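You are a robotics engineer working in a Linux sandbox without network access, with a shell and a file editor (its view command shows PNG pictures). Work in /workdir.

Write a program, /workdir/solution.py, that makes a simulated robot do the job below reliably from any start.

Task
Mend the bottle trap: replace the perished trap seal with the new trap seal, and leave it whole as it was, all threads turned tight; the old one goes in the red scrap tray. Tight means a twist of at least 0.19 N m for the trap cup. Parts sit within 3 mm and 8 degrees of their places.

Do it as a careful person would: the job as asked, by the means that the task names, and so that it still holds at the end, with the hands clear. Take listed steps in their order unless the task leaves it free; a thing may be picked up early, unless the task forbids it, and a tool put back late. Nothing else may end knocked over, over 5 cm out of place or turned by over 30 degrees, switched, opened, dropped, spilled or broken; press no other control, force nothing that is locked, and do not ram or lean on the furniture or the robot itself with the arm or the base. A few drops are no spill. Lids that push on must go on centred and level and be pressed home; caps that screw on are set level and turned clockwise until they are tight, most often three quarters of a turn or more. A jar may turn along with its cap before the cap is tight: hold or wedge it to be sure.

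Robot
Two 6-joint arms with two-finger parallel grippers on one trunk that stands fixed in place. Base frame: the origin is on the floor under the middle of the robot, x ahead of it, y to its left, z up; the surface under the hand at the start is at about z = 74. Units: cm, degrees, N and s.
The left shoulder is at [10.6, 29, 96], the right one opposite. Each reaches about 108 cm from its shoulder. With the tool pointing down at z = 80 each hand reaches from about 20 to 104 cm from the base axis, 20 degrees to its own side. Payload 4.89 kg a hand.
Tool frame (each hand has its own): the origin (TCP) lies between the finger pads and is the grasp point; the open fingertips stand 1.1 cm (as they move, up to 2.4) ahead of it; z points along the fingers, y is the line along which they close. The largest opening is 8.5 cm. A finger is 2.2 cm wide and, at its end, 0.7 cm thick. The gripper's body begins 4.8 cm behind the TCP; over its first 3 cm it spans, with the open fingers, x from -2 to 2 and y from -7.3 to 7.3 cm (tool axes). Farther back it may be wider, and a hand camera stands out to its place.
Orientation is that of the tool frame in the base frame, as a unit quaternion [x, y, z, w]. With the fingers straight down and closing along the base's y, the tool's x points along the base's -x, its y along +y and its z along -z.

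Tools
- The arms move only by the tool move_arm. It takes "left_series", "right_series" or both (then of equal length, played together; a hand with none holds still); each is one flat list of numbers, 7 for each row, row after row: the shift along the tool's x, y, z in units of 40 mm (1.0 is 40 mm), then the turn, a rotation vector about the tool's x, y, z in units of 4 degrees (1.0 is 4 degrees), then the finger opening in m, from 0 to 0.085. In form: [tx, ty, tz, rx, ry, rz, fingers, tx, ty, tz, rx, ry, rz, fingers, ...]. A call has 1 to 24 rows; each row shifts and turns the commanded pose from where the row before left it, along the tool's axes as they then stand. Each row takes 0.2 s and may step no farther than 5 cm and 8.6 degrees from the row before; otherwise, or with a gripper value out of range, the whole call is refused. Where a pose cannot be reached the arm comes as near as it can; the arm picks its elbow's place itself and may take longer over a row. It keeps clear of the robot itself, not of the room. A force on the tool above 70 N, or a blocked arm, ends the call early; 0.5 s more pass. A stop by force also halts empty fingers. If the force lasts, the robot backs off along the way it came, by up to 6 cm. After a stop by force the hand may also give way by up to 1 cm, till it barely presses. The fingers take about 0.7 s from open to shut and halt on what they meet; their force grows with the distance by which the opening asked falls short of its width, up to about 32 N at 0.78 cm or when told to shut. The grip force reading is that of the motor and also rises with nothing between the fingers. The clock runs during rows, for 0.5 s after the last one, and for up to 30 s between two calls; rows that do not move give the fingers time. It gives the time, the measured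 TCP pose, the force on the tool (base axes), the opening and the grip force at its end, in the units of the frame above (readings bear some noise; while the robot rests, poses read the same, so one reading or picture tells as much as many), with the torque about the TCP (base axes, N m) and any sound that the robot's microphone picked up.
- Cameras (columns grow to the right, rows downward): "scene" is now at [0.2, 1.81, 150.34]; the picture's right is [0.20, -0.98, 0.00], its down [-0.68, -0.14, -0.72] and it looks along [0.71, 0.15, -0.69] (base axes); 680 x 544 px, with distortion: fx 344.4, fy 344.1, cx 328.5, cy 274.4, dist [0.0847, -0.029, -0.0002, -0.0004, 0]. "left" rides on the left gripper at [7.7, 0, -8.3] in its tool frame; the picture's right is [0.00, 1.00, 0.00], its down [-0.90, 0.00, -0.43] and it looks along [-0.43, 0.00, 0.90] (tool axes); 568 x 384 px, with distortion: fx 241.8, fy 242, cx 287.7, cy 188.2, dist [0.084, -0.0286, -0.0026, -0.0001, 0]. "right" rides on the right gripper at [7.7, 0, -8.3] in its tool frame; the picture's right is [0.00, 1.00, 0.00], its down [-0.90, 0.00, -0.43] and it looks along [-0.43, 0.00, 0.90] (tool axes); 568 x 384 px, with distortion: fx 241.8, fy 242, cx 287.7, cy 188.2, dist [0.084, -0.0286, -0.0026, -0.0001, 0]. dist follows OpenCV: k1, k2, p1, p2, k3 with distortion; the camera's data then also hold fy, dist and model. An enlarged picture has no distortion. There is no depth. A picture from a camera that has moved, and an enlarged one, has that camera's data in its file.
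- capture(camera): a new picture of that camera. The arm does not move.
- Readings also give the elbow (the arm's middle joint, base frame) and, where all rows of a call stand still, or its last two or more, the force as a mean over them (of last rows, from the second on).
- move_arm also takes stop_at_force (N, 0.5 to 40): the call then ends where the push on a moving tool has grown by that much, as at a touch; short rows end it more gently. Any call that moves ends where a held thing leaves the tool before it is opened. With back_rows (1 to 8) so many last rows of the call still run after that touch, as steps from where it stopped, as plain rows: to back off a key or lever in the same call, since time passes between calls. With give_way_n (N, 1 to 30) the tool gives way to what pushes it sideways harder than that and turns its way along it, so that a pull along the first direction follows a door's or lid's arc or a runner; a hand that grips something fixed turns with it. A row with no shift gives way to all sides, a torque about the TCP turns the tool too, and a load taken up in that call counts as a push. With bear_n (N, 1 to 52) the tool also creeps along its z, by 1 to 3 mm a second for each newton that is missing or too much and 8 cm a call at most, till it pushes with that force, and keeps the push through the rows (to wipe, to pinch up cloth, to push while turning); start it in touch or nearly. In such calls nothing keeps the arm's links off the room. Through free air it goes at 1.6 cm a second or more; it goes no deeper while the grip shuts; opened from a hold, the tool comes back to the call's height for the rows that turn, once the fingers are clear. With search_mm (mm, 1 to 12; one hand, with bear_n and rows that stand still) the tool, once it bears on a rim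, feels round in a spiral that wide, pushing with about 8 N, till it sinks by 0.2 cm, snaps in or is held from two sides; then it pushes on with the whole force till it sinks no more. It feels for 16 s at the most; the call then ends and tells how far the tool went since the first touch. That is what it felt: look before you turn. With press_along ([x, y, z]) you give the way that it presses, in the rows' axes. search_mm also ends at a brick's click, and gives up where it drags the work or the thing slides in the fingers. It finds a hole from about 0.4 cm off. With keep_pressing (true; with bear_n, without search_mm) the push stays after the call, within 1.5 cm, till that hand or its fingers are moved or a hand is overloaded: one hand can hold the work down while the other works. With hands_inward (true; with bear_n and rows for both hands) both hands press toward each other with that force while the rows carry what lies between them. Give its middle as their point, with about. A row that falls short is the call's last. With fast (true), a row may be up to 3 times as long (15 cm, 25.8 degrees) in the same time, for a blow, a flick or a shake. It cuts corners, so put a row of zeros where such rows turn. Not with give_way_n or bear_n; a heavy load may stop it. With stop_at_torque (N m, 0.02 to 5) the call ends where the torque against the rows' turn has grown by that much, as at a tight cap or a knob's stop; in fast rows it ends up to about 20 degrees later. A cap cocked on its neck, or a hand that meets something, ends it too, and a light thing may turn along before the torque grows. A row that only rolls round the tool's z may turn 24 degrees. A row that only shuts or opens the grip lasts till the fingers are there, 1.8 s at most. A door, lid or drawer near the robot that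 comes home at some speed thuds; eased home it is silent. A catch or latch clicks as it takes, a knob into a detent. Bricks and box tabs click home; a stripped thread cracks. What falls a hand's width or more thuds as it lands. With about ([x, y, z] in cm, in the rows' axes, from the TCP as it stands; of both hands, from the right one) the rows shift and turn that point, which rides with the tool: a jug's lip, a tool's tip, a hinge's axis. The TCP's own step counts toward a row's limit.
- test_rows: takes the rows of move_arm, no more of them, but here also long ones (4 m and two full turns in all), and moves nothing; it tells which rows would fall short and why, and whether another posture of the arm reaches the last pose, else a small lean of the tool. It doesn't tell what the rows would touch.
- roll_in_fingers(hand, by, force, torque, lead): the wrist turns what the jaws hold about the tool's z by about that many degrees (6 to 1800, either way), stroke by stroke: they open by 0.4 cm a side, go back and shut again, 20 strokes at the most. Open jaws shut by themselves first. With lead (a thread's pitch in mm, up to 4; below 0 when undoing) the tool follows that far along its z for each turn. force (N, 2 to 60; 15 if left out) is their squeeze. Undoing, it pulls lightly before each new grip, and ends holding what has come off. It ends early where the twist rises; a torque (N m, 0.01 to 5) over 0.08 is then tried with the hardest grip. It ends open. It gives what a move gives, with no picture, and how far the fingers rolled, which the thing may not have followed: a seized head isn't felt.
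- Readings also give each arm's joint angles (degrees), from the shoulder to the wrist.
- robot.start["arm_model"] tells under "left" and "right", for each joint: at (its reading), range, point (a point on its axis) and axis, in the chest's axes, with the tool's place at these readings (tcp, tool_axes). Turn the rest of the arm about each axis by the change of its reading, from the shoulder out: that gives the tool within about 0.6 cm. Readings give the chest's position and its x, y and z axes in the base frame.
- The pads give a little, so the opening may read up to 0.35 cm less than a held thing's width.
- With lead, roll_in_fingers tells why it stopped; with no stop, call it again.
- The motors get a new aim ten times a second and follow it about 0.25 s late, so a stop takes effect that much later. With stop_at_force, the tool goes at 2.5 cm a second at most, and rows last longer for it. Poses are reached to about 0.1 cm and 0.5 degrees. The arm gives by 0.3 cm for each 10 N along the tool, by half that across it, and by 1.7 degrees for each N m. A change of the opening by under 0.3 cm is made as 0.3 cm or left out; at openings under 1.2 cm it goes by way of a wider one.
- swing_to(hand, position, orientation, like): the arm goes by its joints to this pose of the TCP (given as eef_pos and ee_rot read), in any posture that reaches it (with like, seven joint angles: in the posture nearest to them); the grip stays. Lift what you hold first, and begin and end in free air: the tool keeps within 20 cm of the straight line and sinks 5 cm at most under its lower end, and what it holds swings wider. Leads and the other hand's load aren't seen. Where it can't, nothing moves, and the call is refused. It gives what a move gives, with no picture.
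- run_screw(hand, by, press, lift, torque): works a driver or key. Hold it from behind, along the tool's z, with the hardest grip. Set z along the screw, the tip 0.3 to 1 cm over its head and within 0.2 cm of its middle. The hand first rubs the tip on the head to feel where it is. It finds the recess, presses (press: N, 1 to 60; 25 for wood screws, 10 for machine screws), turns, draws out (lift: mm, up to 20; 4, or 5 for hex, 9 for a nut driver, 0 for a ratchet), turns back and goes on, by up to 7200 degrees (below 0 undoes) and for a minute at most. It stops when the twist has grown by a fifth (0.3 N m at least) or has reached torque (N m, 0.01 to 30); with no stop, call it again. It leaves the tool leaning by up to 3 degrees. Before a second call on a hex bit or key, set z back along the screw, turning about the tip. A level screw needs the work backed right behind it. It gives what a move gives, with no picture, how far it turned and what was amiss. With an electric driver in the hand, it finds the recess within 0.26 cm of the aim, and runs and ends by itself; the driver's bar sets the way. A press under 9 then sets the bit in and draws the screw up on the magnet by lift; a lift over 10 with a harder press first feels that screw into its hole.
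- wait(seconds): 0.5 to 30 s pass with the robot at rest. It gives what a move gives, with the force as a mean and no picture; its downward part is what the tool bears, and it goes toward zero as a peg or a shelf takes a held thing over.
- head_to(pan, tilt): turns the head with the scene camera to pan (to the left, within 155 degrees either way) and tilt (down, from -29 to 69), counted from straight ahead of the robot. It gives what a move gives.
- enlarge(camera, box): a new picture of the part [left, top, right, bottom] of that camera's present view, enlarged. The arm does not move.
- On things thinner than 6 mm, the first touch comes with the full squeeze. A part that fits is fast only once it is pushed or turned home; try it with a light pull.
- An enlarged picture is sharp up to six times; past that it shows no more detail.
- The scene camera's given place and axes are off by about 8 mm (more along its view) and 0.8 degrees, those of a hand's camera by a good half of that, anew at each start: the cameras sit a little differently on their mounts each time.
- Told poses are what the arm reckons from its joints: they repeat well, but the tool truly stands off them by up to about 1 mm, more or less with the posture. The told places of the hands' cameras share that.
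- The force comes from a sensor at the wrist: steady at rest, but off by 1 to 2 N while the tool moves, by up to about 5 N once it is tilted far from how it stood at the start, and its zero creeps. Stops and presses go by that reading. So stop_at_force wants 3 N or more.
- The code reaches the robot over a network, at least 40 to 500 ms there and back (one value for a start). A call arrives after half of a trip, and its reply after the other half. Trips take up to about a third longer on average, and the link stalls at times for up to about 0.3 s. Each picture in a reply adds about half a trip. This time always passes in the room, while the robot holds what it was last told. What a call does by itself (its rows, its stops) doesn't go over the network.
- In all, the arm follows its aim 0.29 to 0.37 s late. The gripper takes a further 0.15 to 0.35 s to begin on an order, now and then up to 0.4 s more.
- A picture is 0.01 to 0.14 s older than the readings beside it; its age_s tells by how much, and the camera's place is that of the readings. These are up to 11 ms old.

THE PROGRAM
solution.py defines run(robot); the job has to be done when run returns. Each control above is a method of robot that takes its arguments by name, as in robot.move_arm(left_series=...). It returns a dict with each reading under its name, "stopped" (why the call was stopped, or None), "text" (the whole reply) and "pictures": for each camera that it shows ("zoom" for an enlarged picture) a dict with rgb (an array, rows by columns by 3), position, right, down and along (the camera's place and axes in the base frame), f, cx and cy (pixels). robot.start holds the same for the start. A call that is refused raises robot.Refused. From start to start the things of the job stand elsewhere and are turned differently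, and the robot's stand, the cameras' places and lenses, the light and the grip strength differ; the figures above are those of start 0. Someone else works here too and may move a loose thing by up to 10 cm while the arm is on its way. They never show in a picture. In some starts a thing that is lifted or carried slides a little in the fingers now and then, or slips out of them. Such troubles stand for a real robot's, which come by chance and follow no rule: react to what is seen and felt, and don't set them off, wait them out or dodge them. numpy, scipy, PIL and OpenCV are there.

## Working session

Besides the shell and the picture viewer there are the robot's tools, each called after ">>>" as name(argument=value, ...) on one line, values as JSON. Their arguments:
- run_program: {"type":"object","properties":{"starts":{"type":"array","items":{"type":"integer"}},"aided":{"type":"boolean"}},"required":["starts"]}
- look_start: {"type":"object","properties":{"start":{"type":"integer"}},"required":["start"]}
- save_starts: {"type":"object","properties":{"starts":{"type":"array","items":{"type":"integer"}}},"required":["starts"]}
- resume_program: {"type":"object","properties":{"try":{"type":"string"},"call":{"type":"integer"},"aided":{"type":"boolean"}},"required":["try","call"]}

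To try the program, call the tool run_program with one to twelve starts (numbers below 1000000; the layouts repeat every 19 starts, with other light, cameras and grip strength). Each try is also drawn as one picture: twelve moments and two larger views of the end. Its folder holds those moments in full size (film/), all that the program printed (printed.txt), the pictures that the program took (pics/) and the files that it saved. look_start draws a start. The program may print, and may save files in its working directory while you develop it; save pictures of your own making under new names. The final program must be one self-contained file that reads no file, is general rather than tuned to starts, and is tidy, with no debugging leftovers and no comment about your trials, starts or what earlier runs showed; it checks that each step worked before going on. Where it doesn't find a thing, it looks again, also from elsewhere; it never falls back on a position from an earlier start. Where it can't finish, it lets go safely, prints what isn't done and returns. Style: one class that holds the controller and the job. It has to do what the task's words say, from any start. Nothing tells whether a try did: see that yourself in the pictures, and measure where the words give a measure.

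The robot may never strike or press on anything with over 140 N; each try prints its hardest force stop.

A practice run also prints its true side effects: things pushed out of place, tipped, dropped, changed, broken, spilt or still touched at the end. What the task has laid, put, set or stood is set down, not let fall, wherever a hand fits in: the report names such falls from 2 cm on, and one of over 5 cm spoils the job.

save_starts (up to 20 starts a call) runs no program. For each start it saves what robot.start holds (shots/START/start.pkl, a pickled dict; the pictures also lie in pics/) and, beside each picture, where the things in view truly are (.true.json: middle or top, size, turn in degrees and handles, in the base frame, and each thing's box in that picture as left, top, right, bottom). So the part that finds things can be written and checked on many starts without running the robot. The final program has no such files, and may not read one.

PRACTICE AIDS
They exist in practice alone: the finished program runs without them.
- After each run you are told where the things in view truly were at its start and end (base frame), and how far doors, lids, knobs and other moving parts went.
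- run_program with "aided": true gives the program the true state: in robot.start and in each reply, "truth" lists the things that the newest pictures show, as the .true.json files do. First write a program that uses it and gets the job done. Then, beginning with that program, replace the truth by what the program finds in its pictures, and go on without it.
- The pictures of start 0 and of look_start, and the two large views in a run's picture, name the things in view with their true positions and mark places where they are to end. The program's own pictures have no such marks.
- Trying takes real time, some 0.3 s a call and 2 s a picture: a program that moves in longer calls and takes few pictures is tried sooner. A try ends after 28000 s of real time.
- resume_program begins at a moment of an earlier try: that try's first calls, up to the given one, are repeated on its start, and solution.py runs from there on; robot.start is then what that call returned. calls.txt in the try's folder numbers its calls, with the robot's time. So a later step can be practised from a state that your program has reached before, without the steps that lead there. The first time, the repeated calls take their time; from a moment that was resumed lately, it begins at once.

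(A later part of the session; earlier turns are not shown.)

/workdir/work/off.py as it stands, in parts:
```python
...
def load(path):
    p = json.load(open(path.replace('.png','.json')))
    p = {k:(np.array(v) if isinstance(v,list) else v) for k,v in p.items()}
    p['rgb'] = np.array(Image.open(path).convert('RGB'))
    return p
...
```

View /workdir/work/t.png

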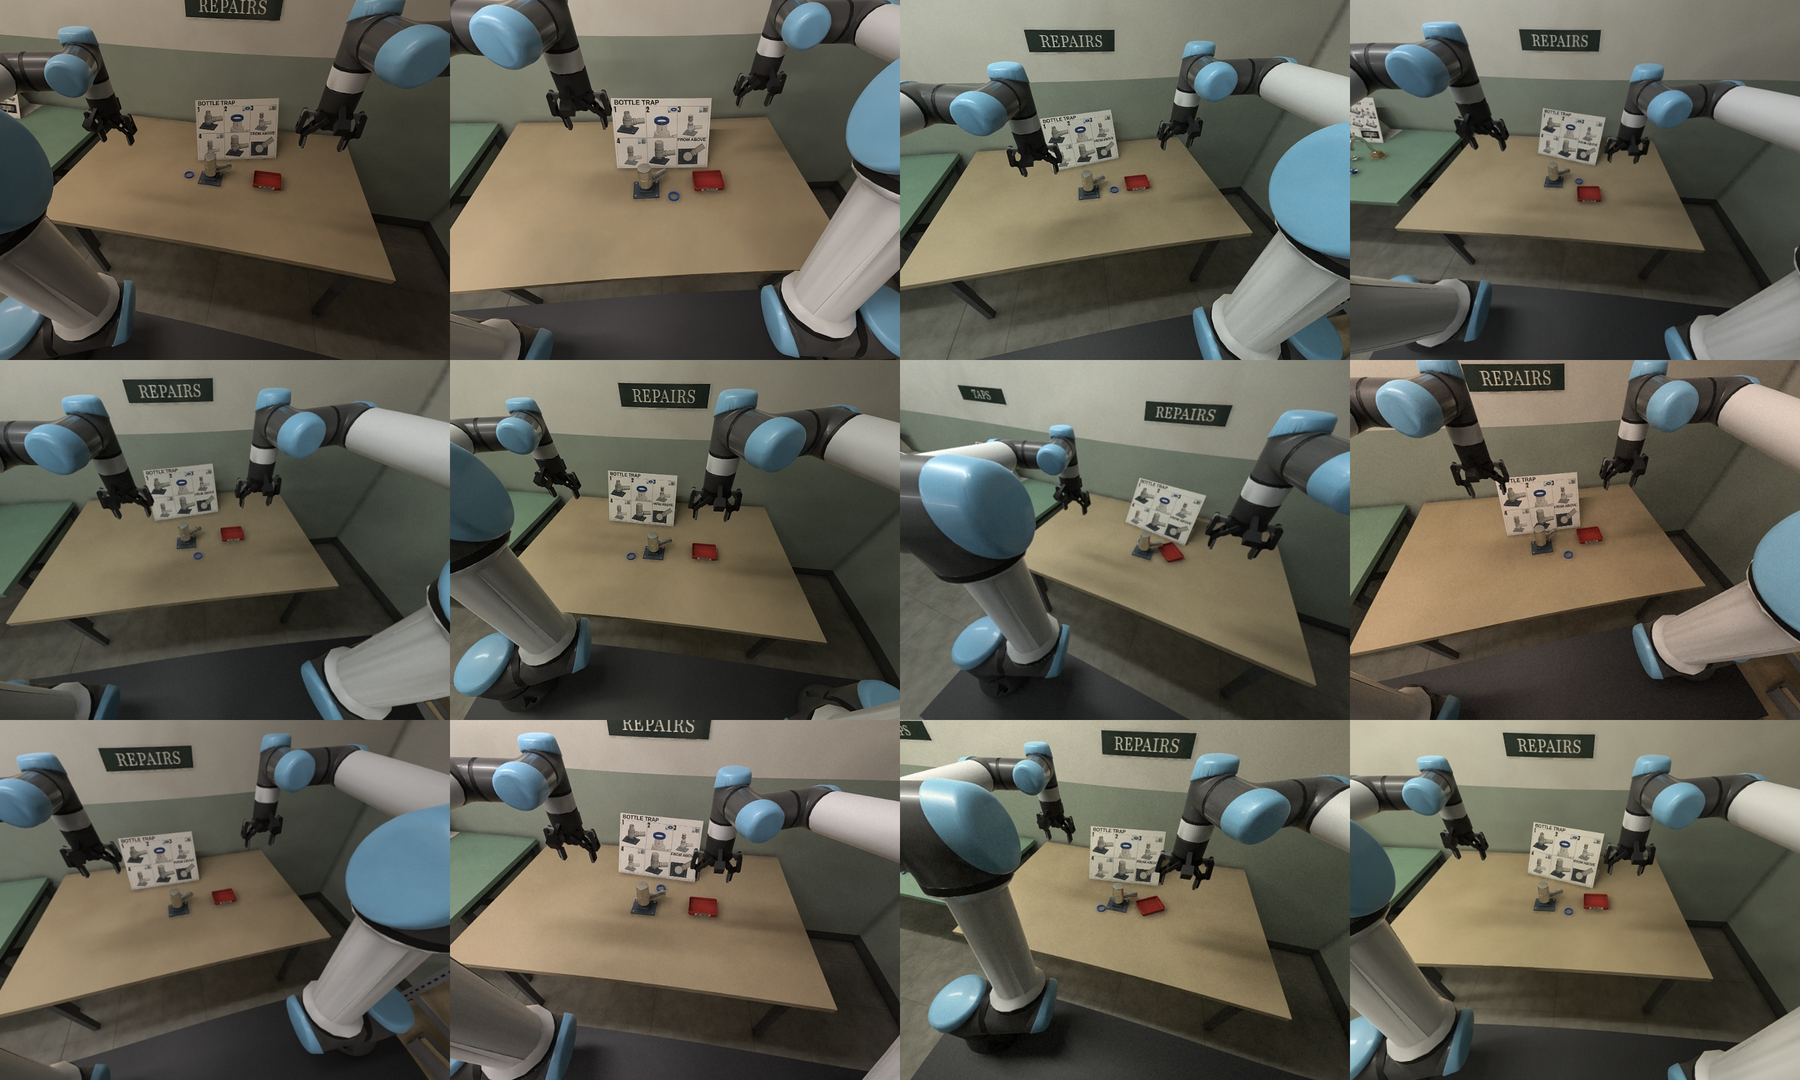

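```bash
cd /workdir/work; python3 - <<'EOF'
import pickle, json, numpy as np
s = pickle.load(open('../shots/0/start.pkl','rb'))
print(s.keys())
print(json.dumps(s['arm_model']['left'], default=lambda o: o.tolist())[:1200])
for i in range(19):
    s = pickle.load(open(f'../shots/{i}/start.pkl','rb'))
    T = {}
    for c in ('scene','left','right'):
        for t in json.load(open(f'../shots/{i}/pics/000_{c}.true.json'))['things']:
            T[t['name']] = (t.get('centre') or t.get('top'))[:2]+[t['yaw']]
    print(i, s['chest position'], s['left_eef_pos'], s['right_eef_pos'], {k[:8]:v for k,v in T.items() if k!='scrap tray'})
EOF
```

```text
dict_keys(['stopped', 'text', 't', 'left_eef_pos', 'left_ee_rot', 'left_force', 'left_torque', 'left_width', 'left_finger_force', 'left_joint angles', 'left_elbow', 'right_eef_pos', 'right_ee_rot', 'right_force', 'right_torque', 'right_width', 'right_finger_force', 'right_joint angles', 'right_elbow', 'chest position', 'chest axes', 'head pan, tilt', 'pictures', 'arm_model'])
{"at": [-19.65, -1.56, 0.0, 99.62, 98.07, 90.0, -19.66], "range": [[-170.0, 170.0], [-95.0, 112.0], [0.0, 0.0], [2.0, 164.0], [-66.0, 273.0], [-170.0, 170.0], [-175.0, 175.0]], "point": [[6.0, 42.0, 0.0], [10.64, 29.0, 0.0], [10.64, 29.0, 0.0], [5.15, 40.95, 42.48], [41.7, 54.01, 36.99], [45.97, 42.05, 36.99], [55.39, 45.41, 26.99]], "axis": [[0.0, 0.0, -1.0], [-0.3363, 0.9417, 0.0], [0.0, 0.0, 0.0], [-0.3363, 0.9417, 0.0], [0.3363, -0.9417, 0.0], [0.9417, 0.3363, 0.0003], [-0.0003, -0.0001, 1.0]], "slides": [false, false, false, false, false, false, false], "tcp": [55.39, 45.41, 12.79], "tool_axes": [[-1.0, 0.0002, -0.0003], [0.0002, 1.0, 0.0001], [0.0003, 0.0001, -1.0]]}
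0 [-0.02, 0.01, 96.0] [55.38, 45.41, 108.78] [53.78, -15.68, 116.35] {'new trap': [79.0, 31.2, 6.0], 'trap cup': [78.5, 20.0, -90.0], 'red scra': [81.5, -7.0, -90.0]}
1 [-0.0, 0.0, 96.0] [52.78, 18.74, 111.88] [66.22, -32.71, 109.07] {'new trap': [54.4, -6.5, 73.0], 'trap cup': [58.5, 5.0, -90.0], 'red scra': [61.5, -22.0, -90.0], 'leaflet': [80.7, -2.7, -92.0]}
2 [0.01, 0.01, 95.99] [49.18, 26.99, 114.24] [61.34, -23.71, 110.9] {'new trap': [55.0, -7.4, -87.0], 'trap cup': [63.5, 10.0, -90.0], 'red scra': [66.5, -17.0, -90.0]}
3 [0.01, 0.0, 96.0] [54.33, 13.78, 109.85] [58.68, -33.17, 112.43] {'new trap': [78.6, -13.7, 85.0], 'trap cup': [78.5, 0.0, -90.0], 'red scra': [81.5, -27.0, -90.0]}
4 [0.0, -0.0, 96.0] [46.95, 30.67, 116.55] [53.79, -15.82, 108.46] {'new trap': [75.2, -0.1, 176.0], 'trap cup': [73.5, 15.0, -90.0], 'red scra': [64.7, -5.8, -86.0]}
5 [0.01, 0.01, 96.0] [51.73, 30.53, 112.96] [56.21, -23.08, 111.1] {'new trap': [72.7, -1.3, 137.0], 'trap cup': [63.5, 10.0, -90.0], 'red scra': [66.5, -17.0, -90.0]}
6 [0.01, -0.01, 95.99] [51.62, 21.85, 112.59] [52.54, -19.46, 112.82] {'new trap': [62.8, 3.8, -92.0], 'trap cup': [73.5, 10.0, -90.0], 'red scra': [76.5, -17.0, -90.0]}
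7 [0.01, 0.0, 95.99] [53.35, 17.29, 115.99] [58.99, -37.21, 112.77] {'new trap': [48.5, -1.4, 109.0], 'trap cup': [58.5, 0.0, -90.0], 'red scra': [61.5, -27.0, -90.0], 'leaflet': [81.4, -13.5, -96.0]}
8 [-0.0, 0.0, 96.0] [60.4, 48.42, 109.68] [46.74, -8.0, 114.08] {'new trap': [59.8, 26.9, -28.0], 'trap cup': [63.5, 15.0, -90.0], 'red scra': [66.5, -12.0, -90.0]}
9 [-0.03, -0.02, 96.01] [57.19, 47.01, 108.05] [46.42, -9.76, 116.56] {'trap cup': [78.5, 20.0, -90.0], 'red scra': [84.2, 5.7, 41.0]}
10 [0.01, -0.0, 95.99] [53.11, 17.92, 115.4] [62.18, -34.01, 113.65] {'new trap': [52.9, -8.2, -108.0], 'trap cup': [58.5, 5.0, -90.0], 'red scra': [61.5, -22.0, -90.0], 'leaflet': [78.9, 13.2, -99.0]}
11 [-0.01, -0.02, 95.99] [54.3, 13.82, 115.73] [51.76, -29.51, 115.23] {'new trap': [55.6, -12.9, 86.0], 'trap cup': [63.5, 0.0, -90.0], 'red scra': [66.5, -27.0, -90.0]}
12 [-0.02, -0.01, 96.01] [57.92, 24.44, 113.93] [59.99, -31.25, 115.73] {'new trap': [84.2, 4.3, -89.0], 'trap cup': [73.5, 5.0, -90.0], 'red scra': [76.5, -22.0, -90.0]}
13 [0.01, -0.01, 96.0] [54.56, 27.99, 113.44] [52.35, -20.11, 113.89] {'new trap': [63.3, -6.3, 149.0], 'trap cup': [73.5, 5.0, -90.0], 'red scra': [76.5, -22.0, -90.0]}
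14 [-0.0, 0.03, 96.0] [54.06, 35.18, 110.19] [55.63, -6.82, 105.59] {'new trap': [82.8, 14.3, 136.0], 'trap cup': [68.5, 20.0, -90.0], 'red scra': [71.5, -7.0, -90.0]}
15 [-0.01, -0.0, 96.0] [52.38, 19.96, 116.29] [51.54, -22.01, 113.57] {'new trap': [64.0, -8.1, -121.0], 'trap cup': [68.5, 5.0, -90.0], 'red scra': [71.5, -22.0, -90.0]}
16 [-0.02, 0.0, 96.0] [61.5, 20.85, 110.08] [59.35, -25.47, 112.97] {'new trap': [52.5, 6.8, -164.0], 'trap cup': [63.5, 5.0, -90.0], 'red scra': [66.5, -22.0, -90.0]}
17 [0.0, 0.01, 96.01] [66.93, 44.99, 110.09] [47.23, -3.96, 112.65] {'new trap': [63.7, 28.0, 17.0], 'trap cup': [68.5, 20.0, -90.0], 'red scra': [71.4, 3.1, 124.0]}
18 [-0.0, -0.01, 95.99] [63.45, 38.98, 108.88] [53.57, -16.57, 111.77] {'new trap': [69.3, 2.2, -106.0], 'trap cup': [73.5, 15.0, -90.0], 'red scra': [76.5, -12.0, -90.0]}
```

```bash
cd /workdir/work; cat > p1.py <<'EOF'
import numpy as np, cv2
from scipy.spatial.transform import Rotation


class Mender:
    def __init__(self, robot):
        self.robot = robot
        self.state = robot.start
        self.table = 74.0

    def use(self, hand):
        self.hand, self.yaw = hand, 0.0
        self.pos, self.yaw, self.lean = self.measured()
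        self.opening = min(8.5, self.width())

    def reading(self, name):
        return np.array(self.state[f"{self.hand}_{name}"], float)

    def width(self):
        return float(self.reading("width"))

    @staticmethod
    def rotation(yaw, lean=(0.0, 0.0)):
        tilt = Rotation.from_rotvec([lean[1], -lean[0], 0.0], degrees=True)
        return (tilt * Rotation.from_euler("yz", [180.0, yaw], degrees=True)).as_matrix()

    def measured(self):
        axes = Rotation.from_quat(self.reading("ee_rot")).as_matrix()
        side = np.linalg.norm(axes[:2, 2])
        lean = axes[:2, 2] / max(side, 1e-9) * np.degrees(np.arctan2(side, -axes[2, 2]))
        flat = self.rotation(0.0, lean).T @ axes
        yaw = -np.degrees(np.arctan2(flat[1, 0], flat[0, 0]))
        return self.reading("eef_pos"), self.yaw + (yaw - self.yaw + 180.0) % 360.0 - 180.0, lean

    def play(self, poses, **options):
        for first in range(0, len(poses), 24):
            rows = []
            for pos, yaw, lean, opening in poses[first:first + 24]:
                axes = self.rotation(self.yaw, self.lean)
                turn = Rotation.from_matrix(axes.T @ self.rotation(yaw, lean)).as_rotvec(degrees=True)
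                rows += [*(axes.T @ (pos - self.pos) / 4.0), *(turn / 4.0), opening / 100.0]
                self.pos, self.yaw, self.lean, self.opening = np.array(pos, float), yaw, np.array(lean, float), opening
            self.state = self.robot.move_arm(**{f"{self.hand}_series": [round(float(v), 6) for v in rows]}, **options)
            stop = self.state["stopped"]
            seen = self.measured()
            if 'heard' in self.state['text']: print('   HEARD', self.state['t'], [x for x in self.state['text'].split('\n') if 'heard' in x])
            if stop:
                if 'as much as' not in stop and 'torque grew' not in stop: print('   STOP', self.state['t'], stop[:90], self.width())
                self.pos, self.yaw, self.lean = seen
                if "limit" in stop or "blocked" in stop:
                    raise RuntimeError(stop)
                return stop
            if np.linalg.norm(self.reading("force")) < 2.5 and not options:
                self.pos, self.yaw, self.lean = (a + 0.4 * (b - a) for a, b in zip((self.pos, self.yaw, self.lean), seen))
        return None

    def move(self, pos=None, yaw=None, lean=(0.0, 0.0), step=4.0, turn=8.0, **options):
        pos = self.pos if pos is None else np.array(pos, float)
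        yaw = self.yaw if yaw is None else yaw
        lean = np.array(lean, float)
        for _ in range(5):
            angle = np.hypot(yaw - self.yaw, np.linalg.norm(lean - self.lean))
            count = max(1, int(np.ceil(max(np.linalg.norm(pos - self.pos) / step, angle / turn))))
            stop = self.play([(self.pos + k * (pos - self.pos), self.yaw + k * (yaw - self.yaw), self.lean + k * (lean - self.lean), self.opening)
                              for k in np.arange(1, count + 1) / count], **options)
            if not stop or "left the tool" not in stop:
                break
        return stop

    def roll(self, pos, yaw, turn=20.0, **options):
        count = max(1, int(np.ceil(abs(yaw - self.yaw) / turn)))
        return self.play([(self.pos + k * (pos - self.pos), self.yaw + k * (yaw - self.yaw), self.lean, self.opening)
                          for k in np.arange(1, count + 1) / count], **options)

    def at(self, xy, height):
        return np.array([xy[0], xy[1], self.table + height])

    def fingers(self, opening):
        self.play([(self.pos, self.yaw, self.lean, opening)])
        return self.width()

    def search(self, force=5):
        self.state = self.robot.move_arm(**{f"{self.hand}_series": [0, 0, 0, 0, 0, 0, self.opening / 100]}, bear_n=force, search_mm=6)
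        self.pos, self.yaw, self.lean = self.measured()

    def truth(self, name, tag=None):
        for cam in (self.hand, 'scene'):
            for t in self.robot.capture(camera=cam)['truth']:
                if name in t['name'] and 'centre' in t:
                    c = np.array(t['centre'])
                    if tag: print(tag, name, 't', self.state['t'], c, 'tilt', t['tilt'], 'in', np.round(self.rotation(self.yaw, self.lean).T @ (c - self.reading('eef_pos')), 2), 'w', self.width())
                    return c
        print('NOT SEEN', name)

    def reach(self, hand, pos, lean=(0.0, 0.0)):
        down = self.rotation(0.0, lean)[:, 2]
        wrist = pos - 24.2 * down - np.array(self.state["chest position"]) - self.robot.start["arm_model"][hand]["point"][0]
        tilt = np.radians(np.linalg.norm(lean))
        return np.hypot(np.sqrt(max(wrist[0] ** 2 + wrist[1] ** 2 - 13.3 ** 2, 1.0)) - 10.0 * np.cos(tilt), wrist[2] - 10.0 * np.sin(tilt))

    def run(self):
        T = {t['name']: np.array(t.get('centre') or t.get('top'))[:2] for t in self.robot.start['truth']}
        C = T['trap cup']; tray = T['red scrap tray']
        cost = lambda h: max(self.reach(h, self.at(C, 22)), self.reach(h, self.at(tray, 3)) - 6, self.reach(h, self.at(T.get('new trap seal', C), 6)) - 2)
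        hand = min(('left', 'right'), key=cost); other = 'left' if hand == 'right' else 'right'
        print(hand, cost(hand))
        self.use(other); self.move([42, 50 if other == 'left' else -50, 112], 0)
        self.use(hand)
        self.move(self.at(C + [-12, 0], 33), 0); self.truth('new')
        self.move(self.at(C + [-8, 12], 30), 0); self.truth('new')
        for yaw in (90, 0, -90):
            self.move(self.at(C, 20), yaw); self.truth('cup')
        self.fingers(0); self.move(self.at(C, 15), step=0.4, stop_at_force=3); print('top', self.reading('eef_pos')[2] - 2.43, self.reading('force'))
        self.move(self.at(C, 18)); self.fingers(8.5)
        axis = C + [0.15, -0.15]
        for yaw, i in ((0, 1), (-90, 0)):
            self.move(self.at(axis, 18), yaw); self.move(self.at(axis, 11.6)); self.fingers(0)
            print('centre', self.reading('eef_pos')[i] - C[i], self.reading('force')[i], axis[i] - C[i], self.reading('finger_force'))
            axis[i] = self.reading('eef_pos')[i]; self.fingers(7)
        self.axis = axis
        z = 11.6
        for k in range(9):
            self.roll(self.at(axis, z), -110); self.fingers(0)
            if k == 0:
                tz = []
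                for j in range(10): self.roll(self.at(axis, z), self.yaw + 3); tz.append(float(self.reading('torque')[2]))
                print('undo', tz)
            z += 0.18
            self.roll(self.at(axis, z), 110)
            if not self.move(self.at(axis, z + 1.0), step=0.3, stop_at_force=6): break
            self.move(self.at(axis, z)); self.fingers(6.6)
        print('strokes', k + 1)
        ring = self.truth('new')[:2]
        spots = [C + 14 * np.array([np.cos(a), np.sin(a)]) for a in np.radians([140, 180, 100, 220])]
        spots = [s for s in spots if np.linalg.norm(s - ring) > 10 and np.linalg.norm(s - tray) > 14]
        P, Q = spots[:2]
        self.move(self.at(axis, 21.5), step=1.5); self.truth('cup', 'lifted')
        self.move(self.at(P, 21.5), 0); self.move(self.at(P, 7.5)); self.truth('cup', 'carried')
        self.move(self.at(P, 3), step=0.4, stop_at_force=4); self.fingers(7.5); self.move(self.at(P, 12)); self.truth('cup'); self.move(self.at(P, 19))
        self.move(self.at(axis, 19)); self.truth('sieve'); self.fingers(5.5); self.move(self.at(axis, 12.5)); self.fingers(3.0)
        self.move(self.at(axis, 18), step=1.5); self.truth('sieve', 'lifted')
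        self.move(self.at(Q, 18)); self.move(self.at(Q, 5.5)); self.truth('sieve', 'carried')
        self.move(self.at(Q, 2), step=0.4, stop_at_force=4); self.fingers(6); self.move(self.at(Q, 10)); self.truth('sieve'); self.move(self.at(Q, 19))
        # old seal
        self.move(self.at(axis, 19)); self.move(self.at(axis, 16)); self.truth('perished'); self.move(self.at(axis, 11.05), step=3); self.fingers(3.5)
        self.play([(self.at(axis, h), 0.0, np.zeros(2), 3.5) for h in (15.5, 14.3)]); self.truth('perished', 'rim')
        self.move(self.at(axis, 12.9), step=0.4); self.truth('perished', 'deep')
        self.move(self.at(axis, 16.5)); self.truth('perished', 'up')
        tray = self.truth('scrap tray')[:2]
        out = tray - [6, 42 if hand == 'left' else -42]; out /= np.linalg.norm(out)
        lean = next((a * out for a in (0, 10, 20, 30, 40) if self.reach(hand, self.at(tray, 8), a * out) < 79), 40 * out)
        yaw = np.degrees(np.arctan2(out[1], out[0])) if lean.any() else 0
        mid = axis + (tray - axis) * 0.5
        self.move(self.at(mid, 15), yaw, lean); self.move(self.at(tray, 8), yaw, lean); self.move(self.at(tray, 4.5), yaw, lean); self.truth('perished', 'tray')
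        self.move(self.at(tray, 2), yaw, lean, step=0.4, stop_at_force=4); self.fingers(5.6); self.move(self.at(tray, 8), yaw, lean); self.truth('perished', 'left')
        self.move(self.at(mid, 18), 0)
        for k in range(3):
            N = self.truth('new')[:2]
            self.move(self.at(N, 18)); self.fingers(8.5); self.move(self.at(N, 11)); N = self.truth('new')[:2]
            away = N - (C + np.array([0.67, -0.74]) * np.clip((N - C) @ [0.67, -0.74], 0, 11)); away /= np.linalg.norm(away)
            yaw = (np.degrees(np.arctan2(away[1], away[0])) + 90) % 180 - 90
            if np.linalg.norm(N - C) < 13 and abs(yaw) < 90 and away[0] > 0.5: pass
            side = self.rotation(yaw)[:2, 1]
            G = N + 1.82 * side
            self.move(self.at(G, 11), yaw); self.fingers(3.0); self.move(self.at(G, 5))
            s = self.move(self.at(G, 2.88), step=0.5, stop_at_force=5); c = self.truth('new')
            if not s and np.linalg.norm(c[:2] - N) < 0.6: break
            print('MOVED', N, c, bool(s)); self.move(self.at(G, 18))
        self.fingers(0); self.move(self.at(G, 16.5)); self.truth('new', 'lifted')
        G = axis + 1.85 * self.rotation(0)[:2, 1]
        self.move(self.at(G, 16.5), 0); self.truth('new', 'carried'); self.move(self.at(G, 14.9)); self.search(); print('search', self.reading('eef_pos') - self.at(G, 0))
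        self.fingers(2.2); self.move(self.at(G, 16)); self.move(self.at(axis, 16)); self.fingers(3.7)
        self.move(self.at(axis, 11.3), step=0.5, stop_at_force=12); print('press', self.reading('eef_pos')[2]); self.move(self.at(axis, 16)); self.fingers(8.5); self.truth('new', 'seated'); self.move(self.at(axis, 19))
        for name, grip, high, opening, expect in (('sieve', 2.9, 18, 6.5, 12.45), ('cup', 4.2, 21.5, 8.5, 12.6)):
            S = self.truth(name)[:2]
            self.move(self.at(S, 19)); self.fingers(opening); self.move(self.at(S, grip + 8)); S2 = self.truth(name)[:2]
            if np.linalg.norm(S - S2) > 0.3: print('MOVED', name, S, S2)
            S = S2; self.move(self.at(S, grip + 8)); self.move(self.at(S, grip), step=0.5, stop_at_force=5); self.fingers(3.0 if name == 'sieve' else 0)
            self.move(self.at(S, high)); self.truth(name, 'lifted'); self.move(self.at(axis, high), 0 if name == 'sieve' else 110); self.truth(name, 'carried')
            self.move(self.at(axis, expect - 1), step=0.4, stop_at_force=4); print('stop at', self.reading('eef_pos')[2] - 74 - expect)
            if self.reading('eef_pos')[2] - 74 > expect + 0.3: self.search(); print('searched', self.reading('eef_pos')[2] - 74 - expect)
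            self.truth(name, 'on')
            self.fingers(6.6)
            if name == 'sieve': self.move(self.at(axis, 19)); self.truth('sieve')
        z = 12.6
        for k in range(9):
            self.roll(self.at(axis, z), 110); self.fingers(0); z -= 0.18
            s = self.roll(self.at(axis, z), -110, turn=7, stop_at_torque=0.08)
            if s: break
            self.fingers(6.6)
        print('strokes', k + 1, self.yaw, self.reading('torque')[2])
        tz = []
        for j in range(30):
            self.roll(self.pos, self.yaw - 3); tz.append(float(self.reading('torque')[2]))
            if tz[-1] > 0.29 and not PROBE: break
        print('tight', tz); self.truth('cup', 'end')
        self.fingers(7.5); self.move(self.at(axis, 24))

PROBE = True
def run(robot):
    Mender(robot).run()
EOF
cp p1.py ../solution.py
```

```text
(no output)
```

>>> run_program(starts=[2,6], aided=true)

```text
start 2: the program ran to its end; ended at 339 s after 224 calls; force stops 0; side effects: none; picture: runs/041_start2/film.png
truly, at the start (base frame, cm): new trap seal middle [55.0, -7.4, 74.4], turned -87.0 degrees; trap cup middle [63.5, 10.0, 84.7], turned -90.0 degrees; red scrap tray top [66.5, -17.0, 74.4], turned -90.0 degrees; scrap tray middle [66.5, -17.0, 75.2], turned -90.0 degrees
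truly, at the end (base frame, cm): trap cup middle [63.5, 10.0, 84.7], turned -67.0 degrees; perished trap seal middle [66.4, -17.1, 74.8], turned -90.0 degrees; red scrap tray top [66.5, -17.0, 74.4], turned -90.0 degrees; leaflet middle [87.9, 12.5, 87.3], turned -79.0 degrees; scrap tray middle [66.5, -17.0, 75.2], turned -90.0 degrees
left 67.63710374899367
top 88.05 [-0.5  0.4  1.1]
centre 0.0600000000000005 5.3 -0.15000000000000036 28.8
centre 0.03999999999999915 -3.6 0.14999999999999858 28.7
undo [-0.36, -0.27, -0.34, -0.28, -0.25, -0.22, -0.16, -0.13, -0.08, -0.05]
strokes 5
lifted cup t 103.2 [63.6  9.6 94.6] tilt 4 in [0.36 0.1  0.8 ] w 5.41
carried cup t 108.2 [52.5 18.9 80.6] tilt 4 in [ 0.29 -0.02  0.8 ] w 5.41
lifted sieve t 121.7 [63.5 10.  91. ] tilt 0 in [ 0.03 -0.05  0.96] w 3.87
carried sieve t 124.7 [49.5  9.9 78.5] tilt 0 in [-0.01 -0.08  0.97] w 3.87
   STOP 136.9 stopped in row 2 (left hand): the held thing left the tool; the commanded pose is now the  3.6
rim perished t 136.9 [63.6 10.  86.2] tilt 0 in [-0.03 -0.05  2.22] w 3.6
deep perished t 138.5 [63.5  9.9 86.1] tilt 2 in [ 0.04 -0.04  0.96] w 3.65
   STOP 139.3 stopped in row 1 (left hand): the held thing left the tool; the commanded pose is now the  3.6
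up perished t 140.2 [63.5 10.  89.6] tilt 1 in [-0.01 -0.04  0.93] w 3.6
tray perished t 144.1 [ 66.4 -17.1  77.6] tilt 1 in [ 0.04 -0.06  0.95] w 3.6
left perished t 148.5 [ 66.4 -17.1  74.8] tilt 0 in [ 0.14 -0.09  7.27] w 5.68
lifted new t 163.2 [54.9 -7.4 88.1] tilt 0 in [ 0.11 -1.78  2.4 ] w 0.99
carried new t 165.1 [63.5 10.1 88. ] tilt 1 in [ 0.11 -1.92  2.41] w 0.99
search [-1.000e-02 -6.000e-02  1.428e+01]
press 85.93
seated new t 185.1 [63.5 10.  83.2] tilt 0 in [ 0.01 -0.1   6.77] w 8.51
lifted sieve t 198.8 [49.5  9.9 91.1] tilt 0 in [ 0.08 -0.06  0.87] w 3.84
carried sieve t 200.3 [63.5  9.9 91.1] tilt 0 in [ 0.05 -0.12  0.92] w 3.84
stop at 0.019999999999999574
on sieve t 204.2 [63.5  9.9 85.6] tilt 0 in [ 0.07 -0.11  0.87] w 3.84
lifted cup t 219.5 [52.6 18.8 94.6] tilt 0 in [-0.02 -0.09  0.92] w 5.41
carried cup t 223.1 [63.5 10.  94.5] tilt 0 in [0.   0.07 0.93] w 5.41
stop at 0.059999999999996945
on cup t 228.6 [63.5 10.  85.7] tilt 0 in [-0.    0.08  0.96] w 5.36
strokes 5 -72.91442018464858 -0.16
tight [0.19, 0.24, 0.27, 0.31, 0.35, 0.33, 0.35, 0.22, 0.15, 0.6, 0.66, 0.55, 0.49, 0.39, 0.31, 0.19, 0.39, 0.6, 0.6, 0.54, 0.42, 0.34, 0.22, 0.15, 0.64, 0.67, 0.58, 0.48, 0.39, 0.3]
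end cup t 335.8 [63.5 10.  84.7] tilt 0 in [-0.14  0.07  1.07] w 5.36

start 6: the program crashed; ended at 257 s after 169 calls; force stops 0; side effects: none; picture: runs/041_start6/film.png
truly, at the start (base frame, cm): new trap seal middle [62.8, 3.8, 74.4], turned -92.0 degrees; trap cup middle [73.5, 10.0, 84.7], turned -90.0 degrees; red scrap tray top [76.5, -17.0, 74.4], turned -90.0 degrees
truly, at the end (base frame, cm): new trap seal middle [73.4, 10.0, 83.2], turned -117.0 degrees; hair sieve middle [73.5, 9.9, 85.5], turned -90.0 degrees; trap cup middle [73.0, 10.2, 90.1], turned -161.0 degrees; perished trap seal middle [76.7, -17.2, 74.8], turned -129.0 degrees; red scrap tray top [76.5, -17.0, 74.4], turned -90.0 degrees; scrap tray middle [76.5, -17.0, 75.2], turned -90.0 degrees; leaflet middle [107.3, 10.5, 87.3], turned -83.0 degrees
0.04 -0.04  2.21] w 3.56
deep perished t 149.3 [73.5 10.1 86.2] tilt 1 in [0.03 0.   0.84] w 3.64
up perished t 150.3 [73.5  9.9 89.6] tilt 0 in [ 0.02 -0.06  0.88] w 3.6
tray perished t 155.0 [ 76.6 -17.1  77.6] tilt 10 in [ 0.07 -0.02  0.95] w 3.6
left perished t 159.6 [ 76.7 -17.2  74.8] tilt 0 in [0.93 0.02 7.12] w 5.68
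lifted new t 175.4 [62.8  3.8 88.1] tilt 1 in [-0.01 -1.79  2.43] w 1.04
carried new t 177.1 [73.6 10.1 88.1] tilt 1 in [-0.02 -1.78  2.4 ] w 1.04
search [ 0.09 -0.06 14.22]
press 85.86
seated new t 194.2 [73.5 10.1 83.2] tilt 0 in [0.02 0.13 6.77] w 8.52
lifted sieve t 208.3 [71.  23.7 91.1] tilt 0 in [-0.03 -0.01  0.89] w 3.88
carried sieve t 209.9 [73.5 10.  91.1] tilt 0 in [ 0.04 -0.    0.93] w 3.88
stop at 0.03000000000000469
on sieve t 213.9 [73.6 10.  85.6] tilt 0 in [-0.06  0.05  0.88] w 3.88
lifted cup t 230.7 [82.7 27.1 94.1] tilt 92 in [-0.27 -0.03  1.41] w 5.4
carried cup t 234.3 [73.4 10.3 94. ] tilt 92 in [-0.29 -0.05  1.43] w 5.4
stop at 5.059999999999997
searched 5.01
on cup t 254.7 [72.6 10.  90.2] tilt 92 in [-0.28  0.05  1.41] w 5.4
Traceback (most recent call last):
  File "solution.py", line 201, in run
    Mender(robot).run()
    ~~~~~~~~~~~~~~~~~^^
  File "solution.py", line 187, in run
    self.roll(self.at(axis, z), 110); self.fingers(0); z -= 0.18
    ~~~~~~~~~^^^^^^^^^^^^^^^^^^^^^^^
  File "solution.py", line 72, in roll
    return self.play([(self.pos + k * (pos - self.pos), self.yaw + k * (yaw - self.yaw), self.lean, self.opening)
           ~~~~~~~~~^^^^^^^^^^^^^^^^^^^^^^^^^^^^^^^^^^^^^^^^^^^^^^^^^^^^^^^^^^^^^^^^^^^^^^^^^^^^^^^^^^^^^^^^^^^^^
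  File "solution.py", line 43, in play
    self.state = self.robot.move_arm(**{f"{self.hand}_series": [round(float(v), 6) for v in rows]}, **options)
                 ~~~~~~~~~~~~~~~~~~~^^^^^^^^^^^^^^^^^^^^^^^^^^^^^^^^^^^^^^^^^^^^^^^^^^^^^^^^^^^^^^^^^^^^^^^^^^
Refused: row 1 steps farther than a row can; nothing moved
```

```bash
cd /workdir/runs; head -22 041_start6/printed.txt | cut -c1-200
```

```text
left 75.11676057703647
top 88.02 [-0.1  0.   1.4]
centre -0.009999999999999787 2.8 -0.15000000000000036 30.1
centre 0.01999999999999602 -2.7 0.15000000000000568 30.5
undo [-0.34, -0.36, -0.32, -0.25, -0.23, -0.19, -0.15, -0.11, -0.06, -0.05]
strokes 5
lifted cup t 109.8 [73.6  9.7 94.7] tilt 1 in [ 0.22 -0.02  0.84] w 5.36
   HEARD 113.6 ['heard: thud']
   STOP 113.6 stopped in row 14 (left hand): the held thing left the tool; the commanded pose is now the 0.72
carried cup t 116.1 [82.4 27.1 76.8] tilt 92 in [-19.68   8.12   4.67] w 0.0
lifted sieve t 131.5 [73.5 10.  91.1] tilt 0 in [0.04 0.04 0.95] w 3.88
carried sieve t 134.7 [71.1 23.8 78.5] tilt 0 in [-0.    0.05  1.03] w 3.88
   STOP 147.6 stopped in row 2 (left hand): the held thing left the tool; the commanded pose is now the  3.56
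rim perished t 147.6 [73.5 10.  86.2] tilt 0 in [-0.04 -0.04  2.21] w 3.56
deep perished t 149.3 [73.5 10.1 86.2] tilt 1 in [0.03 0.   0.84] w 3.64
up perished t 150.3 [73.5  9.9 89.6] tilt 0 in [ 0.02 -0.06  0.88] w 3.6
tray perished t 155.0 [ 76.6 -17.1  77.6] tilt 10 in [ 0.07 -0.02  0.95] w 3.6
left perished t 159.6 [ 76.7 -17.2  74.8] tilt 0 in [0.93 0.02 7.12] w 5.68
lifted new t 175.4 [62.8  3.8 88.1] tilt 1 in [-0.01 -1.79  2.43] w 1.04
carried new t 177.1 [73.6 10.1 88.1] tilt 1 in [-0.02 -1.78  2.4 ] w 1.04
search [ 0.09 -0.06 14.22]
press 85.86
```

View /workdir/runs/041_start6/film.png

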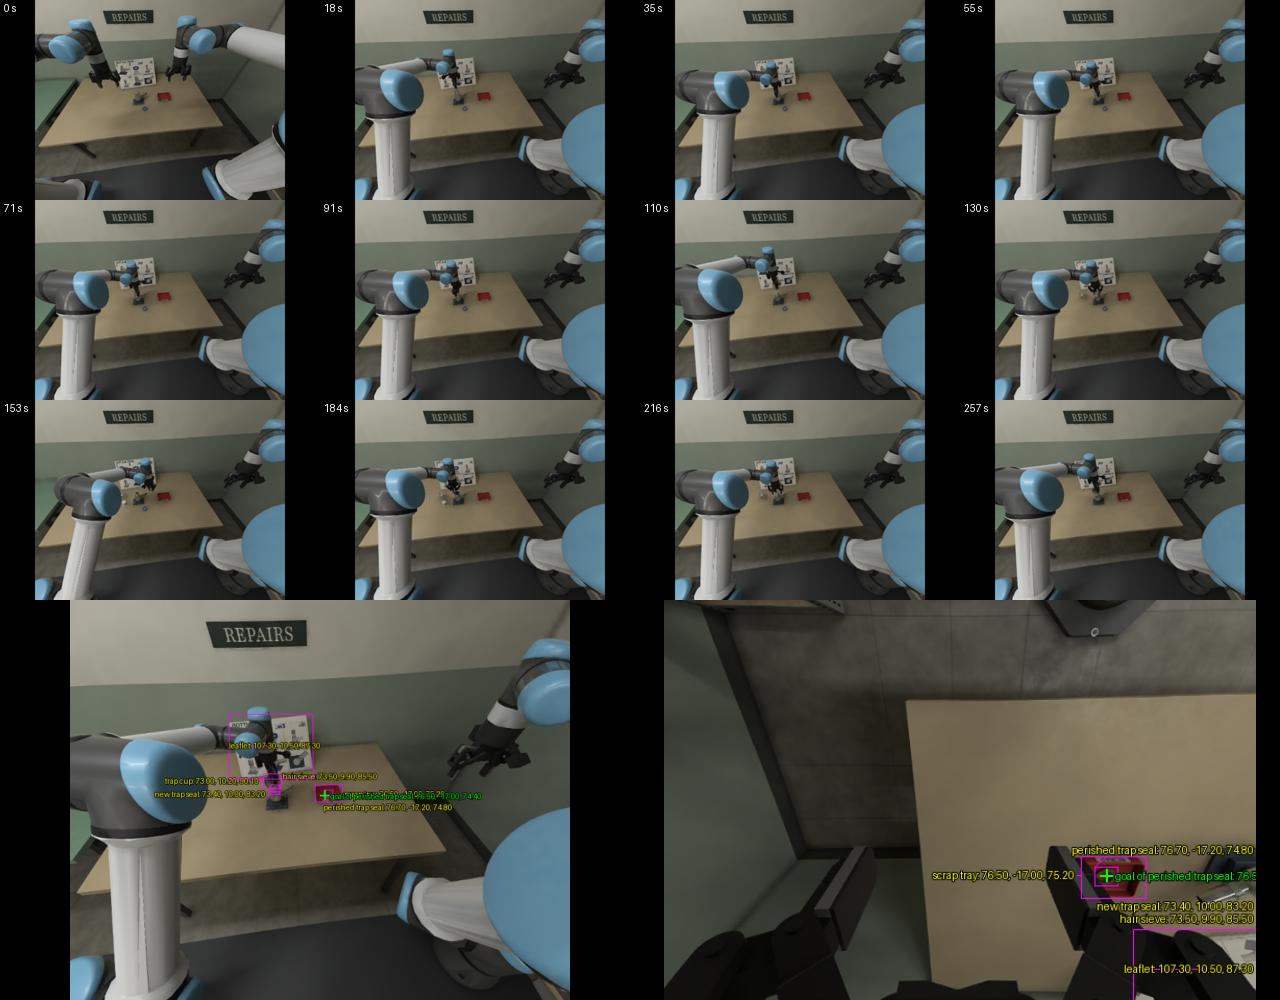

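```bash
cd /workdir/work; sed -i 's/^PROBE = True/PROBE = False/' p1.py; cat >> p1.py <<'EOF'
_run = run
def run(robot):
    import io, contextlib, traceback
    buf = io.StringIO()
    try:
        with contextlib.redirect_stdout(buf): _run(robot)
    except Exception as e:
        buf.write('EXC %r\n' % e)
    open('log.txt', 'w').write(buf.getvalue())
EOF
cp p1.py ../solution.py
```

```text
(no output)
```

>>> run_program(starts=[0,1,3,4,8,9,10,11,12,14,15,17], aided=true)

```text
start 0: the program ran to its end; ended at 357 s after 207 calls; force stops 0; side effects: none; picture: runs/042_start0/film.png
truly, at the start (base frame, cm): new trap seal middle [79.0, 31.2, 74.4], turned 6.0 degrees; trap cup middle [78.5, 20.0, 84.7], turned -90.0 degrees; red scrap tray top [81.5, -7.0, 74.4], turned -90.0 degrees
truly, at the end (base frame, cm): trap cup middle [78.5, 20.0, 84.8], turned -71.0 degrees; perished trap seal middle [81.7, -7.2, 74.8], turned -119.0 degrees; red scrap tray top [81.5, -7.0, 74.4], turned -90.0 degrees; leaflet middle [105.2, 11.5, 87.3], turned -76.0 degrees; scrap tray middle [81.5, -7.0, 75.2], turned -90.0 degrees

start 1: the program ran to its end; ended at 350 s after 197 calls; force stops 0; side effects: none; picture: runs/042_start1/film.png
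truly, at the start (base frame, cm): new trap seal middle [54.4, -6.5, 74.4], turned 73.0 degrees; trap cup middle [58.5, 5.0, 84.7], turned -90.0 degrees; red scrap tray top [61.5, -22.0, 74.4], turned -90.0 degrees; scrap tray middle [61.5, -22.0, 75.2], turned -90.0 degrees; leaflet middle [80.7, -2.7, 87.3], turned -92.0 degrees
truly, at the end (base frame, cm): new trap seal middle [58.5, 5.1, 83.2], turned 31.0 degrees; trap cup middle [58.5, 5.0, 84.8], turned -62.0 degrees; perished trap seal middle [61.6, -22.0, 74.8], turned -91.0 degrees; red scrap tray top [61.5, -22.0, 74.4], turned -90.0 degrees; leaflet middle [80.7, -2.7, 87.3], turned -92.0 degrees; scrap tray middle [61.5, -22.0, 75.2], turned -90.0 degrees

start 3: the program ran to its end; ended at 323 s after 197 calls; force stops 0; side effects: none; picture: runs/042_start3/film.png
truly, at the start (base frame, cm): new trap seal middle [78.6, -13.7, 74.4], turned 85.0 degrees; trap cup middle [78.5, 0.0, 84.7], turned -90.0 degrees; red scrap tray top [81.5, -27.0, 74.4], turned -90.0 degrees; scrap tray middle [81.5, -27.0, 75.2], turned -90.0 degrees
truly, at the end (base frame, cm): new trap seal middle [78.7, -13.7, 74.4], turned 87.0 degrees; trap cup middle [78.5, 0.0, 84.8], turned -73.0 degrees; perished trap seal middle [81.6, -27.0, 74.8], turned -90.0 degrees; red scrap tray top [81.5, -27.0, 74.4], turned -90.0 degrees; scrap tray middle [81.5, -27.0, 75.2], turned -90.0 degrees; leaflet middle [113.6, 1.2, 87.3], turned -79.0 degrees

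start 4: the program ran to its end; ended at 310 s after 203 calls; force stops 0; side effects: none; picture: runs/042_start4/film.png
truly, at the start (base frame, cm): new trap seal middle [75.2, -0.1, 74.4], turned 176.0 degrees; trap cup middle [73.5, 15.0, 84.7], turned -90.0 degrees; red scrap tray top [64.7, -5.8, 74.4], turned -86.0 degrees; scrap tray middle [64.7, -5.8, 75.2], turned -86.0 degrees
truly, at the end (base frame, cm): trap cup middle [73.5, 15.0, 85.6], turned -155.0 degrees; perished trap seal middle [64.7, -5.9, 74.8], turned -91.0 degrees; red scrap tray top [64.7, -5.8, 74.4], turned -86.0 degrees; scrap tray middle [64.7, -5.8, 75.2], turned -86.0 degrees; leaflet middle [105.5, 7.6, 87.3], turned -105.0 degrees

start 8: the program ran to its end; ended at 394 s after 208 calls; force stops 0; side effects: none; picture: runs/042_start8/film.png
truly, at the start (base frame, cm): new trap seal middle [59.8, 26.9, 74.4], turned -28.0 degrees; trap cup middle [63.5, 15.0, 84.7], turned -90.0 degrees; red scrap tray top [66.5, -12.0, 74.4], turned -90.0 degrees; scrap tray middle [66.5, -12.0, 75.2], turned -90.0 degrees
truly, at the end (base frame, cm): trap cup middle [63.5, 15.0, 84.8], turned -59.0 degrees; perished trap seal middle [66.4, -12.1, 74.8], turned -89.0 degrees; red scrap tray top [66.5, -12.0, 74.4], turned -90.0 degrees; scrap tray middle [66.5, -12.0, 75.2], turned -90.0 degrees; leaflet middle [96.9, 27.0, 87.3], turned -92.0 degrees

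start 9: the program ran to its end; ended at 322 s after 199 calls; force stops 0; side effects: none; picture: runs/042_start9/film.png
truly, at the start (base frame, cm): trap cup middle [78.5, 20.0, 84.7], turned -90.0 degrees; red scrap tray top [84.2, 5.7, 74.4], turned 41.0 degrees
truly, at the end (base frame, cm): new trap seal middle [87.3, 23.6, 74.4], turned 39.0 degrees; hair sieve middle [69.8, 18.8, 75.9], turned -90.0 degrees; trap cup middle [67.7, 28.9, 77.3], turned 167.0 degrees; perished trap seal middle [84.2, 5.2, 74.8], turned -92.0 degrees; red scrap tray top [84.2, 5.6, 74.4], turned 41.0 degrees; scrap tray middle [84.2, 5.6, 75.2], turned 41.0 degrees; leaflet middle [107.7, 17.9, 87.3], turned -101.0 degrees

start 10: the program ran to its end; ended at 410 s after 198 calls; force stops 0; side effects: none; picture: runs/042_start10/film.png
truly, at the start (base frame, cm): new trap seal middle [52.9, -8.2, 74.4], turned -108.0 degrees; trap cup middle [58.5, 5.0, 84.7], turned -90.0 degrees; red scrap tray top [61.5, -22.0, 74.4], turned -90.0 degrees; scrap tray middle [61.5, -22.0, 75.2], turned -90.0 degrees; leaflet middle [78.9, 13.2, 87.3], turned -99.0 degrees
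truly, at the end (base frame, cm): new trap seal middle [58.5, 4.9, 83.2], turned -150.0 degrees; trap cup middle [58.5, 5.0, 84.8], turned -105.0 degrees; perished trap seal middle [61.5, -22.0, 74.8], turned -90.0 degrees; red scrap tray top [61.5, -22.0, 74.4], turned -90.0 degrees; leaflet middle [78.9, 13.2, 87.3], turned -99.0 degrees; scrap tray middle [61.5, -22.0, 75.2], turned -90.0 degrees

start 11: the program ran to its end; ended at 343 s after 198 calls; force stops 0; side effects: none; picture: runs/042_start11/film.png
truly, at the start (base frame, cm): new trap seal middle [55.6, -12.9, 74.4], turned 86.0 degrees; trap cup middle [63.5, 0.0, 84.7], turned -90.0 degrees; red scrap tray top [66.5, -27.0, 74.4], turned -90.0 degrees; scrap tray middle [66.5, -27.0, 75.2], turned -90.0 degrees
truly, at the end (base frame, cm): new trap seal middle [63.5, 0.0, 83.2], turned 40.0 degrees; trap cup middle [63.5, 0.0, 84.8], turned -63.0 degrees; perished trap seal middle [66.3, -27.0, 74.8], turned -92.0 degrees; red scrap tray top [66.5, -27.0, 74.4], turned -90.0 degrees; leaflet middle [84.4, -2.9, 87.3], turned -90.0 degrees; scrap tray middle [66.5, -27.0, 75.2], turned -90.0 degrees

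start 12: the program ran to its end; ended at 352 s after 206 calls; force stops 0; side effects: none; picture: runs/042_start12/film.png
truly, at the start (base frame, cm): new trap seal middle [84.2, 4.3, 74.4], turned -89.0 degrees; trap cup middle [73.5, 5.0, 84.7], turned -90.0 degrees; red scrap tray top [76.5, -22.0, 74.4], turned -90.0 degrees
truly, at the end (base frame, cm): new trap seal middle [73.5, 5.0, 83.2], turned -134.0 degrees; hair sieve middle [64.5, 7.7, 75.9], turned -106.0 degrees; trap cup middle [73.5, 5.0, 85.5], turned 83.0 degrees; perished trap seal middle [76.4, -21.9, 74.8], turned -89.0 degrees; red scrap tray top [76.5, -22.0, 74.4], turned -90.0 degrees; scrap tray middle [76.5, -22.0, 75.2], turned -90.0 degrees; leaflet middle [106.6, 10.5, 87.3], turned -90.0 degrees

start 14: the program ran to its end; ended at 388 s after 224 calls; force stops 0; side effects: none; picture: runs/042_start14/film.png
truly, at the start (base frame, cm): new trap seal middle [82.8, 14.3, 74.4], turned 136.0 degrees; trap cup middle [68.5, 20.0, 84.7], turned -90.0 degrees; red scrap tray top [71.5, -7.0, 74.4], turned -90.0 degrees; scrap tray middle [71.5, -7.0, 75.2], turned -90.0 degrees
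truly, at the end (base frame, cm): trap cup middle [68.5, 20.0, 85.1], turned 11.0 degrees; perished trap seal middle [71.5, -7.0, 74.8], turned -90.0 degrees; red scrap tray top [71.5, -7.0, 74.4], turned -90.0 degrees; leaflet middle [100.7, 17.6, 87.3], turned -94.0 degrees; scrap tray middle [71.5, -7.0, 75.2], turned -90.0 degrees

start 15: the program ran to its end; ended at 320 s after 198 calls; force stops 0; side effects: none; picture: runs/042_start15/film.png
truly, at the start (base frame, cm): new trap seal middle [64.0, -8.1, 74.4], turned -121.0 degrees; trap cup middle [68.5, 5.0, 84.7], turned -90.0 degrees; red scrap tray top [71.5, -22.0, 74.4], turned -90.0 degrees; scrap tray middle [71.5, -22.0, 75.2], turned -90.0 degrees
truly, at the end (base frame, cm): new trap seal middle [68.5, 5.0, 83.2], turned -164.0 degrees; trap cup middle [68.5, 5.0, 84.8], turned -58.0 degrees; perished trap seal middle [71.5, -22.0, 74.8], turned -89.0 degrees; red scrap tray top [71.5, -22.0, 74.4], turned -90.0 degrees; leaflet middle [97.4, 11.0, 87.3], turned -85.0 degrees; scrap tray middle [71.5, -22.0, 75.2], turned -90.0 degrees

start 17: the program ran to its end; ended at 348 s after 197 calls; force stops 0; side effects: none; picture: runs/042_start17/film.png
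truly, at the start (base frame, cm): new trap seal middle [63.7, 28.0, 74.4], turned 17.0 degrees; trap cup middle [68.5, 20.0, 84.7], turned -90.0 degrees; red scrap tray top [71.4, 3.1, 74.4], turned 124.0 degrees
truly, at the end (base frame, cm): trap cup middle [68.5, 20.0, 84.8], turned -55.0 degrees; perished trap seal middle [71.3, 3.2, 74.8], turned -91.0 degrees; red scrap tray top [71.4, 3.1, 74.4], turned 124.0 degrees; scrap tray middle [71.4, 3.1, 75.2], turned 124.0 degrees; leaflet middle [96.8, 22.8, 87.3], turned -84.0 degrees
```

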